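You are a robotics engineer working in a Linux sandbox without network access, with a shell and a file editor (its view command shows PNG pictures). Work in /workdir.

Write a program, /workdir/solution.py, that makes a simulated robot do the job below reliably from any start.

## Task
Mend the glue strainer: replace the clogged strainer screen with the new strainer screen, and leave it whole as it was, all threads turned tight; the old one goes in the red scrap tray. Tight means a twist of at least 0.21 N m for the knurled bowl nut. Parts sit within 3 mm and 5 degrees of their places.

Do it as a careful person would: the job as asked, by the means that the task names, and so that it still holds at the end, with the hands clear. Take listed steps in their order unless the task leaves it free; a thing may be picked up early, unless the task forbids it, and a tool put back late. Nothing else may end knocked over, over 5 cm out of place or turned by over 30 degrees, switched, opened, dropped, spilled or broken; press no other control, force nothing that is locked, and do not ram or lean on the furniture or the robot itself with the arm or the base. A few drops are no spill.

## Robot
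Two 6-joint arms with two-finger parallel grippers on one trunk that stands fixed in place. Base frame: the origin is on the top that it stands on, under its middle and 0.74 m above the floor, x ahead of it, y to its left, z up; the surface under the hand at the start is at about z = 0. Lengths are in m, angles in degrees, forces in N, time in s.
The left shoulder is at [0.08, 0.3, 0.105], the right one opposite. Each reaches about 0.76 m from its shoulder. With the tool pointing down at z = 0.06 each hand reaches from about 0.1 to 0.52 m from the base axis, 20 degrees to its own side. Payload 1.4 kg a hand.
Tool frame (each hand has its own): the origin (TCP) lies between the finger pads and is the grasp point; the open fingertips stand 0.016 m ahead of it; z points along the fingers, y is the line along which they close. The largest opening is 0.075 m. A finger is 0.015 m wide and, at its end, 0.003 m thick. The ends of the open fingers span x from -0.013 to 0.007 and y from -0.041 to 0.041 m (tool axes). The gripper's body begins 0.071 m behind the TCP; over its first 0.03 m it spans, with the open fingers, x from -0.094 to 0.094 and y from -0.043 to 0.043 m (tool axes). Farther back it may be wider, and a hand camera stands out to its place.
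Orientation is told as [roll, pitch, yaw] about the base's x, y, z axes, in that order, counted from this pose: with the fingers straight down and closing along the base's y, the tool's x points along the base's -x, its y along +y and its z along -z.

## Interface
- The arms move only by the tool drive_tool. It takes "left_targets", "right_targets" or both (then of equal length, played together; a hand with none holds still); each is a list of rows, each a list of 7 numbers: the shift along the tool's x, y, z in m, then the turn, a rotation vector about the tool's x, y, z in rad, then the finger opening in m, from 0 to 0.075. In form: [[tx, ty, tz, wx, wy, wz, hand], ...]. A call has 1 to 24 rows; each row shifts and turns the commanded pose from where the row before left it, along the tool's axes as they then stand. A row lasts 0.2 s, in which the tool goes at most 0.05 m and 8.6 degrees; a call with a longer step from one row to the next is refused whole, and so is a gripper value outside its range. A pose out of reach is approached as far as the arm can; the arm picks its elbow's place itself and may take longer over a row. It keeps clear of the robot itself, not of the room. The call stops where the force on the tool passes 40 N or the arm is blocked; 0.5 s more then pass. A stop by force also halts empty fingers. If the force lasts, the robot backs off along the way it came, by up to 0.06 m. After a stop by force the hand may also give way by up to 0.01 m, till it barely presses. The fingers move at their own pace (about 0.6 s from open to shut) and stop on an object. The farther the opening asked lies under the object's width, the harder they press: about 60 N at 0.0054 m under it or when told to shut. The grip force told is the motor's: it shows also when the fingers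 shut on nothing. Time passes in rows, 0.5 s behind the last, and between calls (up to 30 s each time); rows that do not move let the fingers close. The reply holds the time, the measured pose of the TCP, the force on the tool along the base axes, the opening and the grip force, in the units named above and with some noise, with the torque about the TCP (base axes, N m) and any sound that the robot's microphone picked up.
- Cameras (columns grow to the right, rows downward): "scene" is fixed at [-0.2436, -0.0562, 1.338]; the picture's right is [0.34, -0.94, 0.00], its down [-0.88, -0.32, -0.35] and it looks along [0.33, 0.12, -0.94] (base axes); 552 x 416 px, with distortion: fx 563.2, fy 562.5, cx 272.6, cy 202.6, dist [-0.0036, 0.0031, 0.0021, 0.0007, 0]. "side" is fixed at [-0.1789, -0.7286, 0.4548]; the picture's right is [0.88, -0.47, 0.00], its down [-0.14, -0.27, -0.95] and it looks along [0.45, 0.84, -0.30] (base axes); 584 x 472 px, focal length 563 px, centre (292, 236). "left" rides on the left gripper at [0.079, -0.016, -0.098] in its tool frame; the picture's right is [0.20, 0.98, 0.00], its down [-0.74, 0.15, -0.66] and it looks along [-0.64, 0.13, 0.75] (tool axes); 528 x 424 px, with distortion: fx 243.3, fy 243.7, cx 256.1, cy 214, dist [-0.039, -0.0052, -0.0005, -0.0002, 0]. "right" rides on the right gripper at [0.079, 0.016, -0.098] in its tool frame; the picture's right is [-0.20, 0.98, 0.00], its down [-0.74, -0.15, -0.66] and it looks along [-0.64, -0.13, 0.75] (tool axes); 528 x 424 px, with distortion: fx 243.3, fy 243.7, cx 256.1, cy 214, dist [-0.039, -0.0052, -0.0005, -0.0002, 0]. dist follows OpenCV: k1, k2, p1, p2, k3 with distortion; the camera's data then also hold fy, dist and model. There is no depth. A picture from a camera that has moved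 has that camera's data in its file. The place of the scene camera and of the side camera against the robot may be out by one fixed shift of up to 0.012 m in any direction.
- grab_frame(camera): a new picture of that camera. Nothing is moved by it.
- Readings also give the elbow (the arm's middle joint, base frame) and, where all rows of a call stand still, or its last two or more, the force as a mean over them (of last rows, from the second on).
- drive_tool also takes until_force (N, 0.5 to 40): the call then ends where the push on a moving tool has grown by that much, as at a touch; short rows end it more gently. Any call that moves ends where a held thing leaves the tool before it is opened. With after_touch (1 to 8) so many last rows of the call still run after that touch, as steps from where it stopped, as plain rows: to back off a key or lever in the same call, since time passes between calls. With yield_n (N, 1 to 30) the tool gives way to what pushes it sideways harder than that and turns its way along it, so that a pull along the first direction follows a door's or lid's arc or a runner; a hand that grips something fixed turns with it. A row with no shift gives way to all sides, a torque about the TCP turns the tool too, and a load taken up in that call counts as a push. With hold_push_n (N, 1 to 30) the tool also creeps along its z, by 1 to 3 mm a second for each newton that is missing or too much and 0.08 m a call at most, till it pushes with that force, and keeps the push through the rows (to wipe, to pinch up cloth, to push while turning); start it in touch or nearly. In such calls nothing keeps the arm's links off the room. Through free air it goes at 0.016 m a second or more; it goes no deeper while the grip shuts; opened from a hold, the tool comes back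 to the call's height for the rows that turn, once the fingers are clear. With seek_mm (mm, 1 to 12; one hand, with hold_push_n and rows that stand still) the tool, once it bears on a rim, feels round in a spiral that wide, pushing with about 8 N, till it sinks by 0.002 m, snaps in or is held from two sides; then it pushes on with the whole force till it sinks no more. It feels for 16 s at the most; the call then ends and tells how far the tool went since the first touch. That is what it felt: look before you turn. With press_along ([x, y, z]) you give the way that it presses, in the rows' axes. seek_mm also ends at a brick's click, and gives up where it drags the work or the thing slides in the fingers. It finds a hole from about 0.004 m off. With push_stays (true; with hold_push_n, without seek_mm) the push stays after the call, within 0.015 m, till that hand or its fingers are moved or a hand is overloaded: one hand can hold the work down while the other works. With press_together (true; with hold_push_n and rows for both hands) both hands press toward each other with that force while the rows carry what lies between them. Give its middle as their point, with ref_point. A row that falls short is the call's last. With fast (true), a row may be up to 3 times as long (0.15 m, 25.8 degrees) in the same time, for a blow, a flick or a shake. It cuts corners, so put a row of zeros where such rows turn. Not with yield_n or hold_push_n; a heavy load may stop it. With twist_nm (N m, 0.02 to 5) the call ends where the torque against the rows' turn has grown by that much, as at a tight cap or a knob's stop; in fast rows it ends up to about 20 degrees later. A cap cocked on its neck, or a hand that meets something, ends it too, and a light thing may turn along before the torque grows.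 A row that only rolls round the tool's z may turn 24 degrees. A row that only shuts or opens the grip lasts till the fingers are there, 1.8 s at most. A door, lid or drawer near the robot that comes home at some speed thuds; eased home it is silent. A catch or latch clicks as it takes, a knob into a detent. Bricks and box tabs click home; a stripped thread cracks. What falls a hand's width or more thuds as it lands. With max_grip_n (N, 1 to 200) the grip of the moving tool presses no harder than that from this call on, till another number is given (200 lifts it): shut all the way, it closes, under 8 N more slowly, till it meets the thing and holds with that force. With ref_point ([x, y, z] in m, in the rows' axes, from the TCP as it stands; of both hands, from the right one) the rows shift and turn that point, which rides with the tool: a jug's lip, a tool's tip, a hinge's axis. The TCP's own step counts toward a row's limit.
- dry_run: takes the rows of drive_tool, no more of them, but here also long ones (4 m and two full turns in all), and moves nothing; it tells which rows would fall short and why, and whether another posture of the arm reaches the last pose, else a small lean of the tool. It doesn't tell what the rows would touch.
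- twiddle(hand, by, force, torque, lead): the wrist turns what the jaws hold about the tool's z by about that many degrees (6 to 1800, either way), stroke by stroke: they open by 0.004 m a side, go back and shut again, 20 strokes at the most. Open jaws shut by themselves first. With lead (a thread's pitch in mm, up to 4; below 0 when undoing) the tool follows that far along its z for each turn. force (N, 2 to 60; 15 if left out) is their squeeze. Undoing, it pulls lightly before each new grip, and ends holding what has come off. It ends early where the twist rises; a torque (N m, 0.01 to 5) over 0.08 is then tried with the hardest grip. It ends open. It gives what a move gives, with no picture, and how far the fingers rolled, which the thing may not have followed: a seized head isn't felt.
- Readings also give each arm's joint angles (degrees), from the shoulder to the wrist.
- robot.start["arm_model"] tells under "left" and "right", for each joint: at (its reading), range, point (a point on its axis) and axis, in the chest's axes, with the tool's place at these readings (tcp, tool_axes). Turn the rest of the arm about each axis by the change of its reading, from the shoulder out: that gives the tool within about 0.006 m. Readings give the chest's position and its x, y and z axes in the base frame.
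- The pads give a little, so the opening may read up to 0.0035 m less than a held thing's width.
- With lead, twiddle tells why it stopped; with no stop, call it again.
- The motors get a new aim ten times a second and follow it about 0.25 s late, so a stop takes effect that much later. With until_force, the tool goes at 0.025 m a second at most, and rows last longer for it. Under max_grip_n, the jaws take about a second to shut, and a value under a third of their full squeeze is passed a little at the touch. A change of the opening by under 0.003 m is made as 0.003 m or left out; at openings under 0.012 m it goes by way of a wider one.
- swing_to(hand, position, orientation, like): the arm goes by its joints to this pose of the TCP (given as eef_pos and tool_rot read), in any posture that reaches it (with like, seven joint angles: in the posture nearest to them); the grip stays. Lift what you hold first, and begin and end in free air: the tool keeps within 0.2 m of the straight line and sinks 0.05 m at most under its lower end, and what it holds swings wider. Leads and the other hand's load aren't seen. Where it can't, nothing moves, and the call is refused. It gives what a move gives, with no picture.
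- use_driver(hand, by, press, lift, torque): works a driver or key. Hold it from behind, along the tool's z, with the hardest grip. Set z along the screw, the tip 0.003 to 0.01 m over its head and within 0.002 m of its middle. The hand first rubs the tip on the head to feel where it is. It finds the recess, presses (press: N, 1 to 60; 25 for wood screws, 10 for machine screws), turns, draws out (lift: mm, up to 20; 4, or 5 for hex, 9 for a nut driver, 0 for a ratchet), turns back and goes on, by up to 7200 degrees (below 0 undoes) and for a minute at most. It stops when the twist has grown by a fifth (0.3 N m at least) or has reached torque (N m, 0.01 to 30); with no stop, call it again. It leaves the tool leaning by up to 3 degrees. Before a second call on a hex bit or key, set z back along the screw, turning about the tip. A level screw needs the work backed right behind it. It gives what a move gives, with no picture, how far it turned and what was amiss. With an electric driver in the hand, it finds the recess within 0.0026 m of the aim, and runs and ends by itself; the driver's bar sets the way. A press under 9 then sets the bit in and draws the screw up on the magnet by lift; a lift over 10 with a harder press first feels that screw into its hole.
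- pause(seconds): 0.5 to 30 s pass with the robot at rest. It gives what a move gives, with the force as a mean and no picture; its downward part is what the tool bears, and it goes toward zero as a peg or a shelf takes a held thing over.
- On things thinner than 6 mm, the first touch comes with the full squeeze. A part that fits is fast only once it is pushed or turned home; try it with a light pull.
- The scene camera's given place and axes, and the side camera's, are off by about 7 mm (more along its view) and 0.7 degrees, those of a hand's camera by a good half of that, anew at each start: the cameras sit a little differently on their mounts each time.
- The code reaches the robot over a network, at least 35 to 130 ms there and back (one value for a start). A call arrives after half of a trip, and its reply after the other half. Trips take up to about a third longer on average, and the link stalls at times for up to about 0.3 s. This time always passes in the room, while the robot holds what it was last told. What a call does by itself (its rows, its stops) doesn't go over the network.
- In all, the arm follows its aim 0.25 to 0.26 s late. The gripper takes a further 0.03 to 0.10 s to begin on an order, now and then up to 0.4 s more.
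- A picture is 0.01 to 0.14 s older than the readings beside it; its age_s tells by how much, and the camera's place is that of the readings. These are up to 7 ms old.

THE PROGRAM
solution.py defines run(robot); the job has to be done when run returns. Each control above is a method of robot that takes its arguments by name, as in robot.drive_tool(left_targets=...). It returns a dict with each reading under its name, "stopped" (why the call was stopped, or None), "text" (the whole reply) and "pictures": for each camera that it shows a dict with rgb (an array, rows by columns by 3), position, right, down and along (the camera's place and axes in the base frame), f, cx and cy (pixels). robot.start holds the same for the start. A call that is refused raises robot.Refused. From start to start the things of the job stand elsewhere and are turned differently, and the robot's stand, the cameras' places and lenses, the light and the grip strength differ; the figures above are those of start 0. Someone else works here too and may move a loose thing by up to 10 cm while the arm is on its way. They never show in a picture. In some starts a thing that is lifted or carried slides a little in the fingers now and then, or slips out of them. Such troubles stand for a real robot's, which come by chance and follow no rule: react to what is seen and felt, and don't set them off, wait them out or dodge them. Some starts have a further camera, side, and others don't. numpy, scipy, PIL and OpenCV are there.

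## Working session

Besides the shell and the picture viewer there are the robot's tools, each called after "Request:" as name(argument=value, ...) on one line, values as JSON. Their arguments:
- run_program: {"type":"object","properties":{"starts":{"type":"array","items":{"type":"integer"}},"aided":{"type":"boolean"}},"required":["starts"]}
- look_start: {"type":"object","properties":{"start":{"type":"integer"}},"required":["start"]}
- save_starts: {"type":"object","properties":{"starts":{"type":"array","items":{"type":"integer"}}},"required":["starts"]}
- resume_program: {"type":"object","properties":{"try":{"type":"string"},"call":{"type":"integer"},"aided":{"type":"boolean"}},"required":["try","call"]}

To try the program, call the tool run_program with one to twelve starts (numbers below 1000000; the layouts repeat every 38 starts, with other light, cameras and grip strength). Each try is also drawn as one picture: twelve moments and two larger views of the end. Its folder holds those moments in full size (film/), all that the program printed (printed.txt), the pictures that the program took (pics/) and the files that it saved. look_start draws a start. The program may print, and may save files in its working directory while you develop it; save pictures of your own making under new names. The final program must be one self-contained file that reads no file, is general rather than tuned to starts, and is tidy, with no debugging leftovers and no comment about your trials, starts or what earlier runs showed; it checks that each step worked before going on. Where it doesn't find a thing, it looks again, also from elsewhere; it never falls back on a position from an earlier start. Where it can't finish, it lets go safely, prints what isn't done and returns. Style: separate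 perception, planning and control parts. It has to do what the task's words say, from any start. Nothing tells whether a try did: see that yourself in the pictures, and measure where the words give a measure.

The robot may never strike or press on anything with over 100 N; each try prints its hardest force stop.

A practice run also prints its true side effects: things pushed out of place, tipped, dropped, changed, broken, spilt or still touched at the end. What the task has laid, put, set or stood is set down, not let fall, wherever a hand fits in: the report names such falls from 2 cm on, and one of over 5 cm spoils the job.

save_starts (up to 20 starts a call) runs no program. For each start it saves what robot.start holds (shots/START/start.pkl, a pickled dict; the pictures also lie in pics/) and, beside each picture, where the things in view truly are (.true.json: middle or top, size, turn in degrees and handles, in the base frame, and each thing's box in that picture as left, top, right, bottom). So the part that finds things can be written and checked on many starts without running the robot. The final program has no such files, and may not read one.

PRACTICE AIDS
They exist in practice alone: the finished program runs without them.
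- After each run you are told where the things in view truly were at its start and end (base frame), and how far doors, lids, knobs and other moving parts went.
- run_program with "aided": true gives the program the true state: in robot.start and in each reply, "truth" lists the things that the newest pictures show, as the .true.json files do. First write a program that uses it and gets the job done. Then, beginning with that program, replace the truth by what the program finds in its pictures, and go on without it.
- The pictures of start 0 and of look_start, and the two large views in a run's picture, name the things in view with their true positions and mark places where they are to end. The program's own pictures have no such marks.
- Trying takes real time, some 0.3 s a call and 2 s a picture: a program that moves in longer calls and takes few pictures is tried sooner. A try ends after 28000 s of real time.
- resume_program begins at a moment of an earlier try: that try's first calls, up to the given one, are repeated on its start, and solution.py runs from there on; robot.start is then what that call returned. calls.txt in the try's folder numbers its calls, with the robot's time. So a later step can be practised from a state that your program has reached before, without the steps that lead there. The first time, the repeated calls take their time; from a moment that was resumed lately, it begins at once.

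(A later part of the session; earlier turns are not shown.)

Request:
run_program(starts=[152,153,154,155,156,157,158,159,161,162,163,164])

```text
start 152: the program ran to its end; ended at 781 s after 424 calls; force stops 0; side effects: none; picture: runs/041_start152/film.png
truly, at the start (base frame, m): new strainer screen middle [0.151, 0.245, 0.031], turned -19.0 degrees; blue screen retainer middle [0.17, 0.15, 0.11], turned -90.0 degrees; clear strainer bowl middle [0.17, 0.15, 0.083], turned -90.0 degrees; red sealing collar middle [0.17, 0.15, 0.128], turned -90.0 degrees; knurled bowl nut middle [0.17, 0.15, 0.142], turned -90.0 degrees; clogged strainer screen middle [0.17, 0.15, 0.073], turned -90.0 degrees; red scrap tray inside top [0.2, -0.16, 0.004], turned -90.0 degrees; leaflet middle [0.486, 0.083, 0.133], turned -95.0 degrees; red scrap tray middle [0.2, -0.16, 0.015], turned -90.0 degrees; ink cartridge middle [0.77, 0.05, 0.098], turned -90.0 degrees
truly, at the end (base frame, m): new strainer screen middle [0.17, 0.15, 0.073], turned -66.0 degrees; blue screen retainer middle [0.17, 0.151, 0.11], turned -90.0 degrees; clear strainer bowl middle [0.169, 0.15, 0.083], turned -82.0 degrees; red sealing collar middle [0.17, 0.151, 0.129], turned -69.0 degrees; knurled bowl nut middle [0.17, 0.15, 0.142], turned 52.0 degrees; clogged strainer screen middle [0.202, -0.167, 0.035], turned -119.0 degrees; red scrap tray inside top [0.2, -0.16, 0.004], turned -90.0 degrees; red scrap tray middle [0.2, -0.16, 0.015], turned -90.0 degrees
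Setback: there is no room to take the new screen.
Done: the strainer has its new screen and is tight; the old screen is in the tray.

start 153: the program ran to its end; ended at 726 s after 384 calls; force stops 0; side effects: none; picture: runs/041_start153/film.png
truly, at the start (base frame, m): new strainer screen middle [0.226, 0.272, 0.031], turned -30.0 degrees; blue screen retainer middle [0.17, 0.15, 0.11], turned -90.0 degrees; clear strainer bowl middle [0.17, 0.15, 0.083], turned -90.0 degrees; red sealing collar middle [0.17, 0.15, 0.128], turned -90.0 degrees; knurled bowl nut middle [0.17, 0.15, 0.142], turned -90.0 degrees; clogged strainer screen middle [0.17, 0.15, 0.073], turned -90.0 degrees; red scrap tray inside top [0.2, -0.16, 0.004], turned -90.0 degrees; leaflet middle [0.437, 0.137, 0.133], turned -84.0 degrees; red scrap tray middle [0.2, -0.16, 0.015], turned -90.0 degrees
truly, at the end (base frame, m): new strainer screen middle [0.17, 0.15, 0.073], turned 15.0 degrees; blue screen retainer middle [0.17, 0.151, 0.11], turned -93.0 degrees; clear strainer bowl middle [0.171, 0.15, 0.083], turned -124.0 degrees; red sealing collar middle [0.17, 0.15, 0.128], turned -87.0 degrees; knurled bowl nut middle [0.17, 0.15, 0.142], turned -31.0 degrees; clogged strainer screen middle [0.202, -0.163, 0.035], turned -120.0 degrees; red scrap tray inside top [0.2, -0.16, 0.004], turned -90.0 degrees; red scrap tray middle [0.2, -0.16, 0.015], turned -90.0 degrees
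Done: the strainer has its new screen and is tight; the old screen is in the tray.

start 154: the program ran to its end; ended at 674 s after 361 calls; force stops 0; side effects: none; picture: runs/041_start154/film.png
truly, at the start (base frame, m): new strainer screen middle [0.007, 0.088, 0.031], turned -155.0 degrees; blue screen retainer middle [0.17, 0.15, 0.11], turned -90.0 degrees; clear strainer bowl middle [0.17, 0.15, 0.083], turned -90.0 degrees; red sealing collar middle [0.17, 0.15, 0.128], turned -90.0 degrees; knurled bowl nut middle [0.17, 0.15, 0.142], turned -90.0 degrees; clogged strainer screen middle [0.17, 0.15, 0.073], turned -90.0 degrees; red scrap tray inside top [0.2, -0.16, 0.004], turned -90.0 degrees; leaflet middle [0.454, 0.24, 0.133], turned -86.0 degrees; red scrap tray middle [0.2, -0.16, 0.015], turned -90.0 degrees
truly, at the end (base frame, m): new strainer screen middle [0.17, 0.15, 0.073], turned -80.0 degrees; blue screen retainer middle [0.17, 0.15, 0.11], turned -100.0 degrees; clear strainer bowl middle [0.17, 0.15, 0.083], turned -137.0 degrees; red sealing collar middle [0.17, 0.15, 0.129], turned -90.0 degrees; knurled bowl nut middle [0.17, 0.15, 0.142], turned 62.0 degrees; clogged strainer screen middle [0.198, -0.163, 0.035], turned -109.0 degrees; red scrap tray inside top [0.2, -0.16, 0.004], turned -90.0 degrees; leaflet middle [0.454, 0.24, 0.133], turned -86.0 degrees; red scrap tray middle [0.2, -0.16, 0.015], turned -90.0 degrees
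Done: the strainer has its new screen and is tight; the old screen is in the tray.

start 155: the program ran to its end; ended at 708 s after 389 calls; force stops 0; side effects: none; picture: runs/041_start155/film.png
truly, at the start (base frame, m): new strainer screen middle [-0.002, -0.11, 0.031], turned -89.0 degrees; blue screen retainer middle [0.12, 0.1, 0.11], turned -90.0 degrees; clear strainer bowl middle [0.12, 0.1, 0.083], turned -90.0 degrees; red sealing collar middle [0.12, 0.1, 0.128], turned -90.0 degrees; knurled bowl nut middle [0.12, 0.1, 0.142], turned -90.0 degrees; clogged strainer screen middle [0.12, 0.1, 0.073], turned -90.0 degrees; red scrap tray inside top [0.126, -0.075, 0.004], turned -94.0 degrees; leaflet middle [0.469, 0.133, 0.133], turned -67.0 degrees; red scrap tray middle [0.126, -0.075, 0.015], turned -94.0 degrees; ink cartridge middle [0.72, -0.05, 0.098], turned -90.0 degrees; ink cartridge middle [0.72, 0.0, 0.098], turned -90.0 degrees
truly, at the end (base frame, m): new strainer screen middle [0.12, 0.1, 0.073], turned -4.0 degrees; blue screen retainer middle [0.12, 0.1, 0.11], turned -96.0 degrees; clear strainer bowl middle [0.12, 0.1, 0.083], turned -126.0 degrees; red sealing collar middle [0.119, 0.1, 0.128], turned -90.0 degrees; knurled bowl nut middle [0.12, 0.1, 0.142], turned -86.0 degrees; clogged strainer screen middle [0.126, -0.077, 0.035], turned -106.0 degrees; red scrap tray inside top [0.126, -0.075, 0.004], turned -94.0 degrees
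Done: the strainer has its new screen and is tight; the old screen is in the tray.

start 156: the program ran to its end; ended at 693 s after 359 calls; force stops 0; side effects: none; picture: runs/041_start156/film.png
truly, at the start (base frame, m): new strainer screen middle [0.111, -0.007, 0.031], turned -109.0 degrees; blue screen retainer middle [0.17, 0.15, 0.11], turned -90.0 degrees; clear strainer bowl middle [0.17, 0.15, 0.083], turned -90.0 degrees; red sealing collar middle [0.17, 0.15, 0.128], turned -90.0 degrees; knurled bowl nut middle [0.17, 0.15, 0.142], turned -90.0 degrees; clogged strainer screen middle [0.17, 0.15, 0.073], turned -90.0 degrees; red scrap tray inside top [0.2, -0.16, 0.004], turned -90.0 degrees; leaflet middle [0.448, 0.229, 0.133], turned -92.0 degrees; red scrap tray middle [0.2, -0.16, 0.015], turned -90.0 degrees
truly, at the end (base frame, m): new strainer screen middle [0.171, 0.15, 0.073], turned -40.0 degrees; blue screen retainer middle [0.17, 0.15, 0.11], turned -92.0 degrees; clear strainer bowl middle [0.17, 0.15, 0.083], turned -124.0 degrees; red sealing collar middle [0.17, 0.15, 0.129], turned -87.0 degrees; knurled bowl nut middle [0.17, 0.15, 0.142], turned -46.0 degrees; clogged strainer screen middle [0.204, -0.169, 0.035], turned -110.0 degrees; red scrap tray inside top [0.2, -0.16, 0.004], turned -90.0 degrees; red scrap tray middle [0.2, -0.16, 0.015], turned -90.0 degrees; leaflet middle [0.448, 0.229, 0.133], turned -92.0 degrees
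Setback: the bowl has been moved.
Done: the strainer has its new screen and is tight; the old screen is in the tray.

start 157: the program ran to its end; ended at 709 s after 372 calls; force stops 0; side effects: none; picture: runs/041_start157/film.png
truly, at the start (base frame, m): new strainer screen middle [0.086, 0.079, 0.031], turned 58.0 degrees; blue screen retainer middle [0.17, 0.1, 0.11], turned -90.0 degrees; clear strainer bowl middle [0.17, 0.1, 0.083], turned -90.0 degrees; red sealing collar middle [0.17, 0.1, 0.128], turned -90.0 degrees; knurled bowl nut middle [0.17, 0.1, 0.142], turned -90.0 degrees; clogged strainer screen middle [0.17, 0.1, 0.073], turned -90.0 degrees; red scrap tray inside top [0.167, -0.095, 0.004], turned 148.0 degrees; leaflet middle [0.442, 0.181, 0.133], turned -69.0 degrees; red scrap tray middle [0.167, -0.095, 0.015], turned 148.0 degrees; ink cartridge middle [0.77, -0.05, 0.098], turned -90.0 degrees
truly, at the end (base frame, m): new strainer screen middle [0.17, 0.099, 0.073], turned 52.0 degrees; blue screen retainer middle [0.17, 0.1, 0.11], turned -90.0 degrees; clear strainer bowl middle [0.17, 0.1, 0.083], turned -131.0 degrees; red sealing collar middle [0.171, 0.1, 0.129], turned -111.0 degrees; knurled bowl nut middle [0.17, 0.1, 0.142], turned 29.0 degrees; clogged strainer screen middle [0.169, -0.102, 0.035], turned -124.0 degrees; red scrap tray inside top [0.167, -0.095, 0.004], turned 148.0 degrees; leaflet middle [0.442, 0.181, 0.133], turned -69.0 degrees
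Done: the strainer has its new screen and is tight; the old screen is in the tray.

start 158: the program ran to its end; ended at 713 s after 400 calls; force stops 0; side effects: none; picture: runs/041_start158/film.png
truly, at the start (base frame, m): new strainer screen middle [0.145, -0.178, 0.031], turned -113.0 degrees; blue screen retainer middle [0.17, -0.05, 0.11], turned -90.0 degrees; clear strainer bowl middle [0.17, -0.05, 0.083], turned -90.0 degrees; red sealing collar middle [0.17, -0.05, 0.128], turned -90.0 degrees; knurled bowl nut middle [0.17, -0.05, 0.142], turned -90.0 degrees; clogged strainer screen middle [0.17, -0.05, 0.073], turned -90.0 degrees; red scrap tray inside top [0.2, -0.36, 0.004], turned -90.0 degrees; red scrap tray middle [0.2, -0.36, 0.015], turned -90.0 degrees; leaflet middle [0.38, 0.024, 0.133], turned -69.0 degrees; ink cartridge middle [0.77, -0.2, 0.098], turned -90.0 degrees; ink cartridge middle [0.77, -0.15, 0.098], turned -90.0 degrees
truly, at the end (base frame, m): new strainer screen middle [0.17, -0.05, 0.073], turned -71.0 degrees; blue screen retainer middle [0.17, -0.05, 0.11], turned -88.0 degrees; clear strainer bowl middle [0.17, -0.05, 0.083], turned -87.0 degrees; red sealing collar middle [0.17, -0.05, 0.129], turned -95.0 degrees; knurled bowl nut middle [0.17, -0.05, 0.142], turned -4.0 degrees; clogged strainer screen middle [0.199, -0.361, 0.035], turned 142.0 degrees; red scrap tray inside top [0.2, -0.36, 0.004], turned -90.0 degrees; red scrap tray middle [0.2, -0.36, 0.015], turned -90.0 degrees
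Done: the strainer has its new screen and is tight; the old screen is in the tray.

start 159: the program ran to its end; ended at 780 s after 432 calls; force stops 0; side effects: none; picture: runs/041_start159/film.png
truly, at the start (base frame, m): new strainer screen middle [0.234, 0.027, 0.031], turned -125.0 degrees; blue screen retainer middle [0.17, 0.15, 0.11], turned -90.0 degrees; clear strainer bowl middle [0.17, 0.15, 0.083], turned -90.0 degrees; red sealing collar middle [0.17, 0.15, 0.128], turned -90.0 degrees; knurled bowl nut middle [0.17, 0.15, 0.142], turned -90.0 degrees; clogged strainer screen middle [0.17, 0.15, 0.073], turned -90.0 degrees; red scrap tray inside top [0.2, -0.16, 0.004], turned -90.0 degrees; leaflet middle [0.434, 0.258, 0.133], turned -82.0 degrees; red scrap tray middle [0.2, -0.16, 0.015], turned -90.0 degrees
truly, at the end (base frame, m): new strainer screen middle [0.17, 0.15, 0.073], turned -84.0 degrees; blue screen retainer middle [0.17, 0.151, 0.11], turned -86.0 degrees; clear strainer bowl middle [0.17, 0.15, 0.083], turned -127.0 degrees; red sealing collar middle [0.17, 0.151, 0.129], turned 1.0 degrees; knurled bowl nut middle [0.17, 0.15, 0.142], turned -7.0 degrees; clogged strainer screen middle [0.2, -0.162, 0.035], turned -110.0 degrees; red scrap tray inside top [0.2, -0.16, 0.004], turned -90.0 degrees; leaflet middle [0.434, 0.258, 0.133], turned -82.0 degrees; red scrap tray middle [0.2, -0.16, 0.015], turned -90.0 degrees
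Setback: the new screen has been moved.
Done: the strainer has its new screen and is tight; the old screen is in the tray.

start 161: the program ran to its end; ended at 737 s after 398 calls; force stops 0; side effects: none; picture: runs/041_start161/film.png
truly, at the start (base frame, m): new strainer screen middle [0.071, 0.127, 0.031], turned -94.0 degrees; blue screen retainer middle [0.17, 0.15, 0.11], turned -90.0 degrees; clear strainer bowl middle [0.17, 0.15, 0.083], turned -90.0 degrees; red sealing collar middle [0.17, 0.15, 0.128], turned -90.0 degrees; knurled bowl nut middle [0.17, 0.15, 0.142], turned -90.0 degrees; clogged strainer screen middle [0.17, 0.15, 0.073], turned -90.0 degrees; red scrap tray inside top [0.162, -0.049, 0.004], turned -163.0 degrees; leaflet middle [0.365, 0.278, 0.133], turned -91.0 degrees; red scrap tray middle [0.162, -0.049, 0.015], turned -163.0 degrees
truly, at the end (base frame, m): new strainer screen middle [0.17, 0.15, 0.073], turned -83.0 degrees; blue screen retainer middle [0.17, 0.151, 0.11], turned -89.0 degrees; clear strainer bowl middle [0.17, 0.15, 0.083], turned -83.0 degrees; red sealing collar middle [0.17, 0.15, 0.129], turned -88.0 degrees; knurled bowl nut middle [0.17, 0.15, 0.142], turned 68.0 degrees; clogged strainer screen middle [0.163, -0.055, 0.035], turned -139.0 degrees; red scrap tray inside top [0.162, -0.049, 0.004], turned -163.0 degrees; leaflet middle [0.365, 0.278, 0.133], turned -91.0 degrees
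Done: the strainer has its new screen and is tight; the old screen is in the tray.

start 162: the program ran to its end; ended at 724 s after 382 calls; force stops 0; side effects: none; picture: runs/041_start162/film.png
truly, at the start (base frame, m): new strainer screen middle [0.261, 0.133, 0.031], turned 5.0 degrees; blue screen retainer middle [0.17, 0.15, 0.11], turned -90.0 degrees; clear strainer bowl middle [0.17, 0.15, 0.083], turned -90.0 degrees; red sealing collar middle [0.17, 0.15, 0.128], turned -90.0 degrees; knurled bowl nut middle [0.17, 0.15, 0.142], turned -90.0 degrees; clogged strainer screen middle [0.17, 0.15, 0.073], turned -90.0 degrees; red scrap tray inside top [0.175, -0.033, 0.004], turned 73.0 degrees; leaflet middle [0.498, 0.162, 0.133], turned -89.0 degrees; red scrap tray middle [0.175, -0.033, 0.015], turned 73.0 degrees; ink cartridge middle [0.77, 0.05, 0.098], turned -90.0 degrees
truly, at the end (base frame, m): new strainer screen middle [0.17, 0.149, 0.073], turned 40.0 degrees; blue screen retainer middle [0.17, 0.15, 0.11], turned -89.0 degrees; clear strainer bowl middle [0.17, 0.15, 0.083], turned -131.0 degrees; red sealing collar middle [0.17, 0.151, 0.129], turned -89.0 degrees; knurled bowl nut middle [0.17, 0.15, 0.142], turned 72.0 degrees; clogged strainer screen middle [0.178, -0.035, 0.035], turned -116.0 degrees; red scrap tray inside top [0.175, -0.033, 0.004], turned 73.0 degrees
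Done: the strainer has its new screen and is tight; the old screen is in the tray.

start 163: the program ran to its end; ended at 721 s after 405 calls; force stops 0; side effects: none; picture: runs/041_start163/film.png
truly, at the start (base frame, m): new strainer screen middle [0.203, 0.054, 0.031], turned 163.0 degrees; blue screen retainer middle [0.17, 0.15, 0.11], turned -90.0 degrees; clear strainer bowl middle [0.17, 0.15, 0.083], turned -90.0 degrees; red sealing collar middle [0.17, 0.15, 0.128], turned -90.0 degrees; knurled bowl nut middle [0.17, 0.15, 0.142], turned -90.0 degrees; clogged strainer screen middle [0.17, 0.15, 0.073], turned -90.0 degrees; red scrap tray inside top [0.2, -0.16, 0.004], turned -90.0 degrees; leaflet middle [0.41, 0.151, 0.133], turned -105.0 degrees; red scrap tray middle [0.2, -0.16, 0.015], turned -90.0 degrees
truly, at the end (base frame, m): new strainer screen middle [0.17, 0.15, 0.073], turned -173.0 degrees; blue screen retainer middle [0.17, 0.149, 0.11], turned -93.0 degrees; clear strainer bowl middle [0.17, 0.149, 0.083], turned -125.0 degrees; red sealing collar middle [0.171, 0.15, 0.129], turned -93.0 degrees; knurled bowl nut middle [0.17, 0.15, 0.142], turned -64.0 degrees; clogged strainer screen middle [0.196, -0.162, 0.035], turned -97.0 degrees; red scrap tray inside top [0.2, -0.16, 0.004], turned -90.0 degrees; red scrap tray middle [0.2, -0.16, 0.015], turned -90.0 degrees; leaflet middle [0.41, 0.151, 0.133], turned -105.0 degrees
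Done: the strainer has its new screen and is tight; the old screen is in the tray.

start 164: the program ran to its end; ended at 835 s after 458 calls; force stops 0; side effects: none; picture: runs/041_start164/film.png
truly, at the start (base frame, m): new strainer screen middle [0.107, 0.167, 0.031], turned -104.0 degrees; blue screen retainer middle [0.17, 0.05, 0.11], turned -90.0 degrees; clear strainer bowl middle [0.17, 0.05, 0.083], turned -90.0 degrees; red sealing collar middle [0.17, 0.05, 0.128], turned -90.0 degrees; knurled bowl nut middle [0.17, 0.05, 0.142], turned -90.0 degrees; clogged strainer screen middle [0.17, 0.05, 0.073], turned -90.0 degrees; red scrap tray inside top [0.2, -0.091, 0.004], turned -6.0 degrees; leaflet middle [0.456, -0.008, 0.133], turned -98.0 degrees; red scrap tray middle [0.2, -0.091, 0.015], turned -6.0 degrees; ink cartridge middle [0.77, -0.1, 0.098], turned -90.0 degrees; ink cartridge middle [0.77, -0.05, 0.098], turned -90.0 degrees
truly, at the end (base frame, m): new strainer screen middle [0.17, 0.049, 0.073], turned -134.0 degrees; blue screen retainer middle [0.17, 0.051, 0.11], turned -91.0 degrees; clear strainer bowl middle [0.17, 0.05, 0.083], turned 114.0 degrees; red sealing collar middle [0.17, 0.049, 0.129], turned -90.0 degrees; knurled bowl nut middle [0.17, 0.05, 0.142], turned -10.0 degrees; clogged strainer screen middle [0.199, -0.094, 0.035], turned -85.0 degrees; red scrap tray inside top [0.2, -0.091, 0.004], turned -6.0 degrees
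Setback: the left arm was held up: stopped in row 9 (left hand): the held thing left the tool; the commanded pose is now the measured one.
Done: the strainer has its new screen and is tight; the old screen is in the tray.
```

View /workdir/runs/041_start164/film.png

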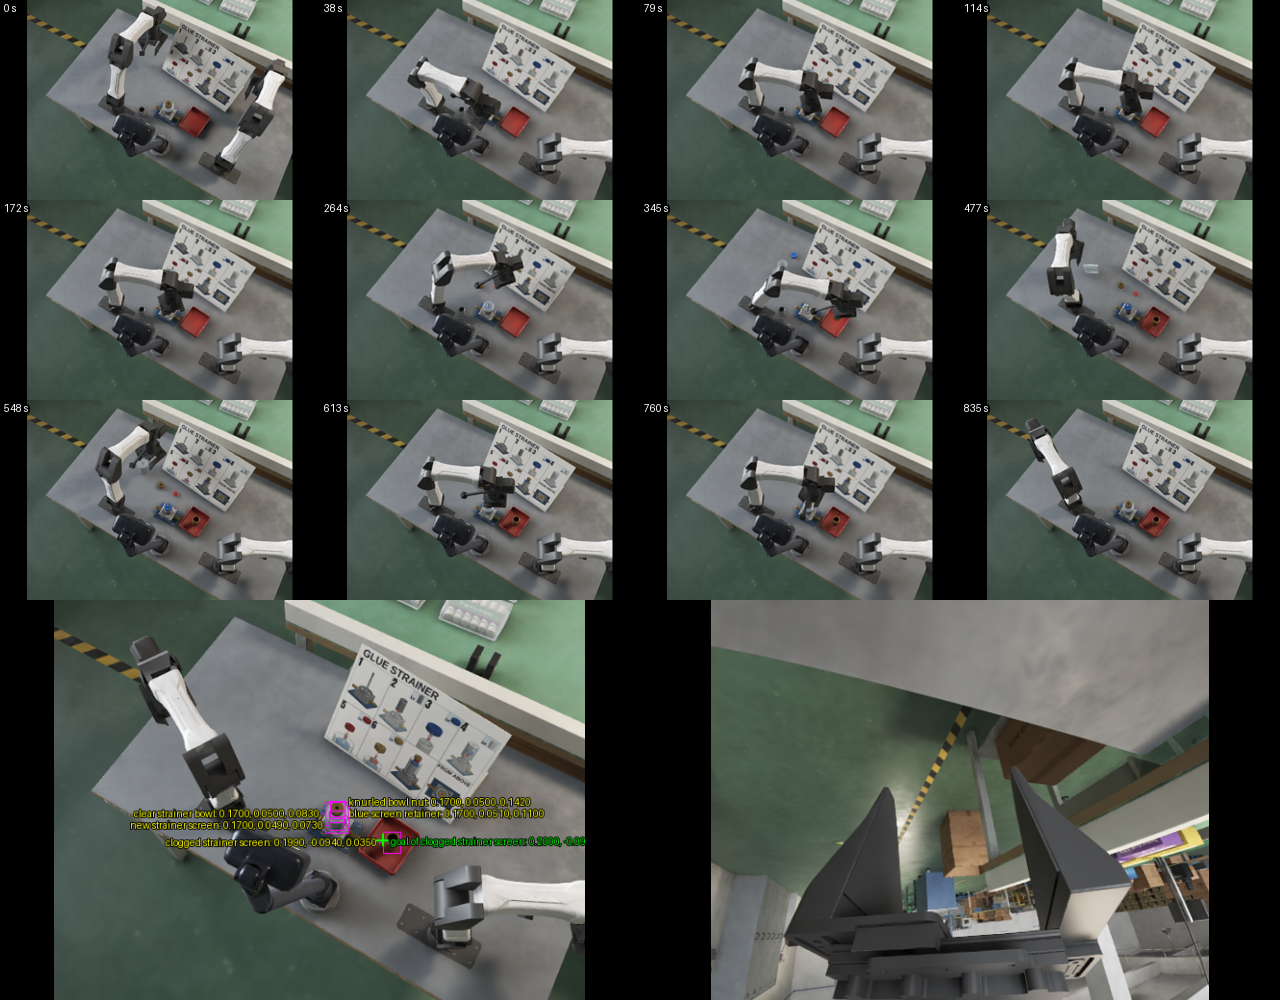

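```bash
cd /workdir; ls runs/041_start164; cat runs/041_start164/printed.txt; grep -v "drive_tool$\|grab_frame$" runs/041_start164/calls.txt | head
```

```text
calls.txt
film
film.png
pics
printed.txt
solution.py
Setback: the left arm was held up: stopped in row 9 (left hand): the held thing left the tool; the commanded pose is now the measured one.
Done: the strainer has its new screen and is tight; the old screen is in the tray.
```

Request:
run_program(starts=[165,166,167,168,169,170,171,172,173,174,175,176])

```text
start 165: the program ran to its end; ended at 729 s after 409 calls; force stops 0; side effects: none; picture: runs/042_start165/film.png
truly, at the start (base frame, m): new strainer screen middle [0.235, 0.062, 0.031], turned -63.0 degrees; blue screen retainer middle [0.17, 0.15, 0.11], turned -90.0 degrees; clear strainer bowl middle [0.17, 0.15, 0.083], turned -90.0 degrees; red sealing collar middle [0.17, 0.15, 0.128], turned -90.0 degrees; knurled bowl nut middle [0.17, 0.15, 0.142], turned -90.0 degrees; clogged strainer screen middle [0.17, 0.15, 0.073], turned -90.0 degrees; red scrap tray inside top [0.2, -0.16, 0.004], turned -90.0 degrees; leaflet middle [0.473, 0.199, 0.133], turned -99.0 degrees; red scrap tray middle [0.2, -0.16, 0.015], turned -90.0 degrees
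truly, at the end (base frame, m): new strainer screen middle [0.17, 0.15, 0.073], turned -62.0 degrees; blue screen retainer middle [0.171, 0.15, 0.11], turned -93.0 degrees; clear strainer bowl middle [0.17, 0.15, 0.083], turned -122.0 degrees; red sealing collar middle [0.17, 0.15, 0.129], turned -112.0 degrees; knurled bowl nut middle [0.17, 0.15, 0.142], turned -65.0 degrees; clogged strainer screen middle [0.196, -0.161, 0.035], turned -100.0 degrees; red scrap tray inside top [0.2, -0.16, 0.004], turned -90.0 degrees; red scrap tray middle [0.2, -0.16, 0.015], turned -90.0 degrees; leaflet middle [0.473, 0.199, 0.133], turned -99.0 degrees
Done: the strainer has its new screen and is tight; the old screen is in the tray.

start 166: the program ran to its end; ended at 748 s after 386 calls; force stops 0; side effects: none; picture: runs/042_start166/film.png
truly, at the start (base frame, m): new strainer screen middle [0.196, -0.037, 0.031], turned -2.0 degrees; blue screen retainer middle [0.17, 0.1, 0.11], turned -90.0 degrees; clear strainer bowl middle [0.17, 0.1, 0.083], turned -90.0 degrees; red sealing collar middle [0.17, 0.1, 0.128], turned -90.0 degrees; knurled bowl nut middle [0.17, 0.1, 0.142], turned -90.0 degrees; clogged strainer screen middle [0.17, 0.1, 0.073], turned -90.0 degrees; red scrap tray inside top [0.2, -0.21, 0.004], turned -90.0 degrees; leaflet middle [0.46, 0.122, 0.133], turned -78.0 degrees; red scrap tray middle [0.2, -0.21, 0.015], turned -90.0 degrees; ink cartridge middle [0.77, -0.05, 0.098], turned -90.0 degrees
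truly, at the end (base frame, m): new strainer screen middle [0.17, 0.1, 0.073], turned -2.0 degrees; blue screen retainer middle [0.17, 0.101, 0.11], turned -92.0 degrees; clear strainer bowl middle [0.169, 0.1, 0.083], turned -90.0 degrees; red sealing collar middle [0.17, 0.1, 0.129], turned -112.0 degrees; knurled bowl nut middle [0.17, 0.1, 0.142], turned 58.0 degrees; clogged strainer screen middle [0.201, -0.214, 0.035], turned -129.0 degrees; red scrap tray inside top [0.2, -0.21, 0.004], turned -90.0 degrees; red scrap tray middle [0.2, -0.21, 0.015], turned -90.0 degrees
Done: the strainer has its new screen and is tight; the old screen is in the tray.

start 167: the program ran to its end; ended at 734 s after 392 calls; force stops 0; side effects: none; picture: runs/042_start167/film.png
truly, at the start (base frame, m): new strainer screen middle [0.072, 0.112, 0.031], turned -26.0 degrees; blue screen retainer middle [0.17, 0.15, 0.11], turned -90.0 degrees; clear strainer bowl middle [0.17, 0.15, 0.083], turned -90.0 degrees; red sealing collar middle [0.17, 0.15, 0.128], turned -90.0 degrees; knurled bowl nut middle [0.17, 0.15, 0.142], turned -90.0 degrees; clogged strainer screen middle [0.17, 0.15, 0.073], turned -90.0 degrees; red scrap tray inside top [0.163, -0.086, 0.004], turned -121.0 degrees; leaflet middle [0.41, 0.071, 0.133], turned -79.0 degrees; red scrap tray middle [0.163, -0.086, 0.015], turned -121.0 degrees
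truly, at the end (base frame, m): new strainer screen middle [0.17, 0.15, 0.073], turned -16.0 degrees; blue screen retainer middle [0.17, 0.15, 0.11], turned -91.0 degrees; clear strainer bowl middle [0.171, 0.15, 0.083], turned -120.0 degrees; red sealing collar middle [0.17, 0.149, 0.128], turned -79.0 degrees; knurled bowl nut middle [0.17, 0.15, 0.142], turned -40.0 degrees; clogged strainer screen middle [0.162, -0.093, 0.035], turned -131.0 degrees; red scrap tray inside top [0.163, -0.086, 0.004], turned -121.0 degrees
Done: the strainer has its new screen and is tight; the old screen is in the tray.

start 168: the program ran to its end; ended at 694 s after 372 calls; force stops 0; side effects: none; picture: runs/042_start168/film.png
truly, at the start (base frame, m): new strainer screen middle [0.097, 0.089, 0.031], turned 6.0 degrees; blue screen retainer middle [0.17, 0.15, 0.11], turned -90.0 degrees; clear strainer bowl middle [0.17, 0.15, 0.083], turned -90.0 degrees; red sealing collar middle [0.17, 0.15, 0.128], turned -90.0 degrees; knurled bowl nut middle [0.17, 0.15, 0.142], turned -90.0 degrees; clogged strainer screen middle [0.17, 0.15, 0.073], turned -90.0 degrees; red scrap tray inside top [0.2, -0.16, 0.004], turned -90.0 degrees; leaflet middle [0.476, 0.221, 0.133], turned -87.0 degrees; red scrap tray middle [0.2, -0.16, 0.015], turned -90.0 degrees
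truly, at the end (base frame, m): new strainer screen middle [0.17, 0.15, 0.073], turned 101.0 degrees; blue screen retainer middle [0.17, 0.15, 0.11], turned -110.0 degrees; clear strainer bowl middle [0.171, 0.15, 0.083], turned -121.0 degrees; red sealing collar middle [0.17, 0.151, 0.129], turned -110.0 degrees; knurled bowl nut middle [0.17, 0.15, 0.142], turned 79.0 degrees; clogged strainer screen middle [0.199, -0.161, 0.035], turned -109.0 degrees; red scrap tray inside top [0.2, -0.16, 0.004], turned -90.0 degrees; red scrap tray middle [0.2, -0.16, 0.015], turned -90.0 degrees; leaflet middle [0.476, 0.221, 0.133], turned -87.0 degrees
Done: the strainer has its new screen and is tight; the old screen is in the tray.

start 169: the program ran to its end; ended at 698 s after 365 calls; force stops 0; side effects: none; picture: runs/042_start169/film.png
truly, at the start (base frame, m): new strainer screen middle [0.079, -0.034, 0.031], turned -81.0 degrees; blue screen retainer middle [0.17, 0.05, 0.11], turned -90.0 degrees; clear strainer bowl middle [0.17, 0.05, 0.083], turned -90.0 degrees; red sealing collar middle [0.17, 0.05, 0.128], turned -90.0 degrees; knurled bowl nut middle [0.17, 0.05, 0.142], turned -90.0 degrees; clogged strainer screen middle [0.17, 0.05, 0.073], turned -90.0 degrees; red scrap tray inside top [0.208, -0.093, 0.004], turned 144.0 degrees; leaflet middle [0.473, -0.022, 0.133], turned -85.0 degrees; red scrap tray middle [0.208, -0.093, 0.015], turned 144.0 degrees
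truly, at the end (base frame, m): new strainer screen middle [0.17, 0.05, 0.073], turned -154.0 degrees; blue screen retainer middle [0.17, 0.05, 0.11], turned -88.0 degrees; clear strainer bowl middle [0.17, 0.049, 0.083], turned -121.0 degrees; red sealing collar middle [0.17, 0.049, 0.129], turned -110.0 degrees; knurled bowl nut middle [0.17, 0.05, 0.142], turned -2.0 degrees; clogged strainer screen middle [0.209, -0.095, 0.035], turned -134.0 degrees; red scrap tray inside top [0.208, -0.093, 0.004], turned 144.0 degrees
Done: the strainer has its new screen and is tight; the old screen is in the tray.

start 170: the program ran to its end; ended at 742 s after 410 calls; force stops 0; side effects: none; picture: runs/042_start170/film.png
truly, at the start (base frame, m): new strainer screen middle [0.199, -0.025, 0.031], turned -138.0 degrees; blue screen retainer middle [0.17, 0.15, 0.11], turned -90.0 degrees; clear strainer bowl middle [0.17, 0.15, 0.083], turned -90.0 degrees; red sealing collar middle [0.17, 0.15, 0.128], turned -90.0 degrees; knurled bowl nut middle [0.17, 0.15, 0.142], turned -90.0 degrees; clogged strainer screen middle [0.17, 0.15, 0.073], turned -90.0 degrees; red scrap tray inside top [0.2, -0.16, 0.004], turned -90.0 degrees; red scrap tray middle [0.2, -0.16, 0.015], turned -90.0 degrees; leaflet middle [0.399, 0.176, 0.133], turned -77.0 degrees
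truly, at the end (base frame, m): new strainer screen middle [0.17, 0.15, 0.073], turned -95.0 degrees; blue screen retainer middle [0.17, 0.15, 0.11], turned -101.0 degrees; clear strainer bowl middle [0.17, 0.15, 0.083], turned -131.0 degrees; red sealing collar middle [0.17, 0.149, 0.129], turned 11.0 degrees; knurled bowl nut middle [0.17, 0.15, 0.142], turned -18.0 degrees; clogged strainer screen middle [0.2, -0.16, 0.035], turned -109.0 degrees; red scrap tray inside top [0.2, -0.16, 0.004], turned -90.0 degrees; red scrap tray middle [0.2, -0.16, 0.015], turned -90.0 degrees; leaflet middle [0.399, 0.176, 0.133], turned -77.0 degrees
Done: the strainer has its new screen and is tight; the old screen is in the tray.

start 171: the program ran to its end; ended at 764 s after 400 calls; force stops 0; side effects: none; picture: runs/042_start171/film.png
truly, at the start (base frame, m): new strainer screen middle [0.106, 0.062, 0.031], turned 49.0 degrees; blue screen retainer middle [0.17, 0.15, 0.11], turned -90.0 degrees; clear strainer bowl middle [0.17, 0.15, 0.083], turned -90.0 degrees; red sealing collar middle [0.17, 0.15, 0.128], turned -90.0 degrees; knurled bowl nut middle [0.17, 0.15, 0.142], turned -90.0 degrees; clogged strainer screen middle [0.17, 0.15, 0.073], turned -90.0 degrees; red scrap tray inside top [0.2, -0.16, 0.004], turned -90.0 degrees; leaflet middle [0.431, 0.2, 0.133], turned -102.0 degrees; red scrap tray middle [0.2, -0.16, 0.015], turned -90.0 degrees
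truly, at the end (base frame, m): new strainer screen middle [0.17, 0.15, 0.073], turned 73.0 degrees; blue screen retainer middle [0.17, 0.15, 0.11], turned -90.0 degrees; clear strainer bowl middle [0.17, 0.15, 0.083], turned -139.0 degrees; red sealing collar middle [0.169, 0.15, 0.128], turned -87.0 degrees; knurled bowl nut middle [0.17, 0.15, 0.142], turned -113.0 degrees; clogged strainer screen middle [0.198, -0.16, 0.035], turned -99.0 degrees; red scrap tray inside top [0.2, -0.16, 0.004], turned -90.0 degrees; red scrap tray middle [0.2, -0.16, 0.015], turned -90.0 degrees; leaflet middle [0.431, 0.2, 0.133], turned -102.0 degrees
Setback: the bowl has been moved.
Done: the strainer has its new screen and is tight; the old screen is in the tray.

start 172: the program ran to its end; ended at 736 s after 391 calls; force stops 0; side effects: none; picture: runs/042_start172/film.png
truly, at the start (base frame, m): new strainer screen middle [0.099, -0.122, 0.031], turned -78.0 degrees; blue screen retainer middle [0.17, -0.05, 0.11], turned -90.0 degrees; clear strainer bowl middle [0.17, -0.05, 0.083], turned -90.0 degrees; red sealing collar middle [0.17, -0.05, 0.128], turned -90.0 degrees; knurled bowl nut middle [0.17, -0.05, 0.142], turned -90.0 degrees; clogged strainer screen middle [0.17, -0.05, 0.073], turned -90.0 degrees; red scrap tray inside top [0.2, -0.36, 0.004], turned -90.0 degrees; red scrap tray middle [0.2, -0.36, 0.015], turned -90.0 degrees; leaflet middle [0.359, -0.004, 0.133], turned -78.0 degrees; ink cartridge middle [0.77, -0.2, 0.098], turned -90.0 degrees; ink cartridge middle [0.77, -0.15, 0.098], turned -90.0 degrees
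truly, at the end (base frame, m): new strainer screen middle [0.17, -0.05, 0.073], turned -39.0 degrees; blue screen retainer middle [0.17, -0.05, 0.11], turned -110.0 degrees; clear strainer bowl middle [0.17, -0.05, 0.083], turned -91.0 degrees; knurled bowl nut middle [0.17, -0.05, 0.142], turned -14.0 degrees; clogged strainer screen middle [0.199, -0.366, 0.035], turned 140.0 degrees; red scrap tray inside top [0.2, -0.36, 0.004], turned -90.0 degrees; red scrap tray middle [0.2, -0.36, 0.015], turned -90.0 degrees
Done: the strainer has its new screen and is tight; the old screen is in the tray.

start 173: the program ran to its end; ended at 754 s after 402 calls; force stops 0; side effects: none; picture: runs/042_start173/film.png
truly, at the start (base frame, m): new strainer screen middle [0.033, 0.094, 0.031], turned -179.0 degrees; blue screen retainer middle [0.17, 0.15, 0.11], turned -90.0 degrees; clear strainer bowl middle [0.17, 0.15, 0.083], turned -90.0 degrees; red sealing collar middle [0.17, 0.15, 0.128], turned -90.0 degrees; knurled bowl nut middle [0.17, 0.15, 0.142], turned -90.0 degrees; clogged strainer screen middle [0.17, 0.15, 0.073], turned -90.0 degrees; red scrap tray inside top [0.2, -0.16, 0.004], turned -90.0 degrees; red scrap tray middle [0.2, -0.16, 0.015], turned -90.0 degrees; leaflet middle [0.398, 0.253, 0.133], turned -70.0 degrees
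truly, at the end (base frame, m): new strainer screen middle [0.17, 0.15, 0.073], turned -60.0 degrees; blue screen retainer middle [0.17, 0.15, 0.11], turned -89.0 degrees; clear strainer bowl middle [0.17, 0.15, 0.083], turned -125.0 degrees; red sealing collar middle [0.17, 0.15, 0.129], turned -88.0 degrees; knurled bowl nut middle [0.17, 0.15, 0.142], turned -10.0 degrees; clogged strainer screen middle [0.201, -0.162, 0.035], turned -101.0 degrees; red scrap tray inside top [0.2, -0.16, 0.004], turned -90.0 degrees; leaflet middle [0.398, 0.253, 0.133], turned -70.0 degrees; red scrap tray middle [0.2, -0.16, 0.015], turned -90.0 degrees
Setback: the left arm was held up: stopped in row 13 (left hand): the held thing left the tool; the commanded pose is now the measured one.
Done: the strainer has its new screen and is tight; the old screen is in the tray.

start 174: the program ran to its end; ended at 732 s after 389 calls; force stops 0; side effects: none; picture: runs/042_start174/film.png
truly, at the start (base frame, m): new strainer screen middle [-0.001, -0.134, 0.031], turned -94.0 degrees; blue screen retainer middle [0.12, 0.1, 0.11], turned -90.0 degrees; clear strainer bowl middle [0.12, 0.1, 0.083], turned -90.0 degrees; red sealing collar middle [0.12, 0.1, 0.128], turned -90.0 degrees; knurled bowl nut middle [0.12, 0.1, 0.142], turned -90.0 degrees; clogged strainer screen middle [0.12, 0.1, 0.073], turned -90.0 degrees; red scrap tray inside top [0.135, -0.086, 0.004], turned 102.0 degrees; leaflet middle [0.39, 0.03, 0.133], turned -75.0 degrees; red scrap tray middle [0.135, -0.086, 0.015], turned 102.0 degrees; ink cartridge middle [0.72, -0.05, 0.098], turned -90.0 degrees; ink cartridge middle [0.72, 0.0, 0.098], turned -90.0 degrees
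truly, at the end (base frame, m): new strainer screen middle [0.12, 0.1, 0.073], turned -5.0 degrees; blue screen retainer middle [0.12, 0.1, 0.11], turned -91.0 degrees; clear strainer bowl middle [0.12, 0.1, 0.083], turned -89.0 degrees; red sealing collar middle [0.12, 0.1, 0.129], turned -91.0 degrees; knurled bowl nut middle [0.12, 0.1, 0.142], turned -6.0 degrees; clogged strainer screen middle [0.135, -0.095, 0.035], turned -165.0 degrees; red scrap tray inside top [0.135, -0.086, 0.004], turned 103.0 degrees
Done: the strainer has its new screen and is tight; the old screen is in the tray.

start 175: the program ran to its end; ended at 758 s after 375 calls; force stops 0; side effects: none; picture: runs/042_start175/film.png
truly, at the start (base frame, m): new strainer screen middle [0.03, 0.132, 0.031], turned 6.0 degrees; blue screen retainer middle [0.17, 0.1, 0.11], turned -90.0 degrees; clear strainer bowl middle [0.17, 0.1, 0.083], turned -90.0 degrees; red sealing collar middle [0.17, 0.1, 0.128], turned -90.0 degrees; knurled bowl nut middle [0.17, 0.1, 0.142], turned -90.0 degrees; clogged strainer screen middle [0.17, 0.1, 0.073], turned -90.0 degrees; red scrap tray inside top [0.157, -0.107, 0.004], turned 89.0 degrees; leaflet middle [0.34, 0.239, 0.133], turned -93.0 degrees; red scrap tray middle [0.157, -0.107, 0.015], turned 89.0 degrees; ink cartridge middle [0.77, -0.05, 0.098], turned -90.0 degrees
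truly, at the end (base frame, m): new strainer screen middle [0.17, 0.1, 0.073], turned 16.0 degrees; blue screen retainer middle [0.169, 0.1, 0.11], turned -97.0 degrees; clear strainer bowl middle [0.17, 0.099, 0.083], turned -87.0 degrees; red sealing collar middle [0.17, 0.1, 0.128], turned -96.0 degrees; knurled bowl nut middle [0.17, 0.1, 0.142], turned -17.0 degrees; clogged strainer screen middle [0.159, -0.109, 0.035], turned -66.0 degrees; red scrap tray inside top [0.157, -0.107, 0.004], turned 89.0 degrees; leaflet middle [0.34, 0.239, 0.133], turned -93.0 degrees; red scrap tray middle [0.157, -0.107, 0.015], turned 89.0 degrees
Done: the strainer has its new screen and is tight; the old screen is in the tray.

start 176: the program ran to its end; ended at 678 s after 348 calls; force stops 0; side effects: none; picture: runs/042_start176/film.png
truly, at the start (base frame, m): new strainer screen middle [0.116, -0.011, 0.031], turned -160.0 degrees; blue screen retainer middle [0.17, 0.1, 0.11], turned -90.0 degrees; clear strainer bowl middle [0.17, 0.1, 0.083], turned -90.0 degrees; red sealing collar middle [0.17, 0.1, 0.128], turned -90.0 degrees; knurled bowl nut middle [0.17, 0.1, 0.142], turned -90.0 degrees; clogged strainer screen middle [0.17, 0.1, 0.073], turned -90.0 degrees; red scrap tray inside top [0.2, -0.21, 0.004], turned -90.0 degrees; leaflet middle [0.451, 0.068, 0.133], turned -105.0 degrees; red scrap tray middle [0.2, -0.21, 0.015], turned -90.0 degrees; ink cartridge middle [0.77, -0.05, 0.098], turned -90.0 degrees
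truly, at the end (base frame, m): new strainer screen middle [0.17, 0.1, 0.073], turned -119.0 degrees; blue screen retainer middle [0.17, 0.1, 0.11], turned -89.0 degrees; clear strainer bowl middle [0.17, 0.1, 0.083], turned -131.0 degrees; red sealing collar middle [0.17, 0.1, 0.129], turned -90.0 degrees; knurled bowl nut middle [0.17, 0.1, 0.142], turned 7.0 degrees; clogged strainer screen middle [0.2, -0.215, 0.035], turned -123.0 degrees; red scrap tray inside top [0.2, -0.21, 0.004], turned -90.0 degrees; red scrap tray middle [0.2, -0.21, 0.015], turned -90.0 degrees
Done: the strainer has its new screen and is tight; the old screen is in the tray.
```

```bash
cd /workdir && ls runs/042_start172/pics | tail -14 | tr '\n' ' '; ls runs/042_start172/film | tr '\n' ' '; python - <<'EOF'
import glob,cv2,numpy as np
P=sorted(glob.glob('/workdir/runs/042_start172/pics/*.png'))
H=[p for p in P if p.endswith(('left.png','right.png'))][-12:]
ims=[]
for p in H:
    im=cv2.resize(cv2.imread(p),(330,265)); cv2.putText(im,p.split('/')[-1][:5],(5,20),0,0.7,(0,255,255),2); ims.append(im)
cv2.imwrite('/workdir/view/m.png',np.vstack([np.hstack(ims[i:i+4]) for i in range(0,12,4)]))
EOF
```

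```text
320_right.json 320_right.png 325_right.json 325_right.png 327_right.json 327_right.png 330_right.json 330_right.png 342_right.json 342_right.png 344_right.json 344_right.png 432_scene.json 432_scene.png 00_0s.png 01_43s.png 02_73s.png 03_99s.png 04_148s.png 05_222s.png 06_296s.png 07_395s.png 08_496s.png 09_584s.png 10_688s.png 11_736s.png 
```

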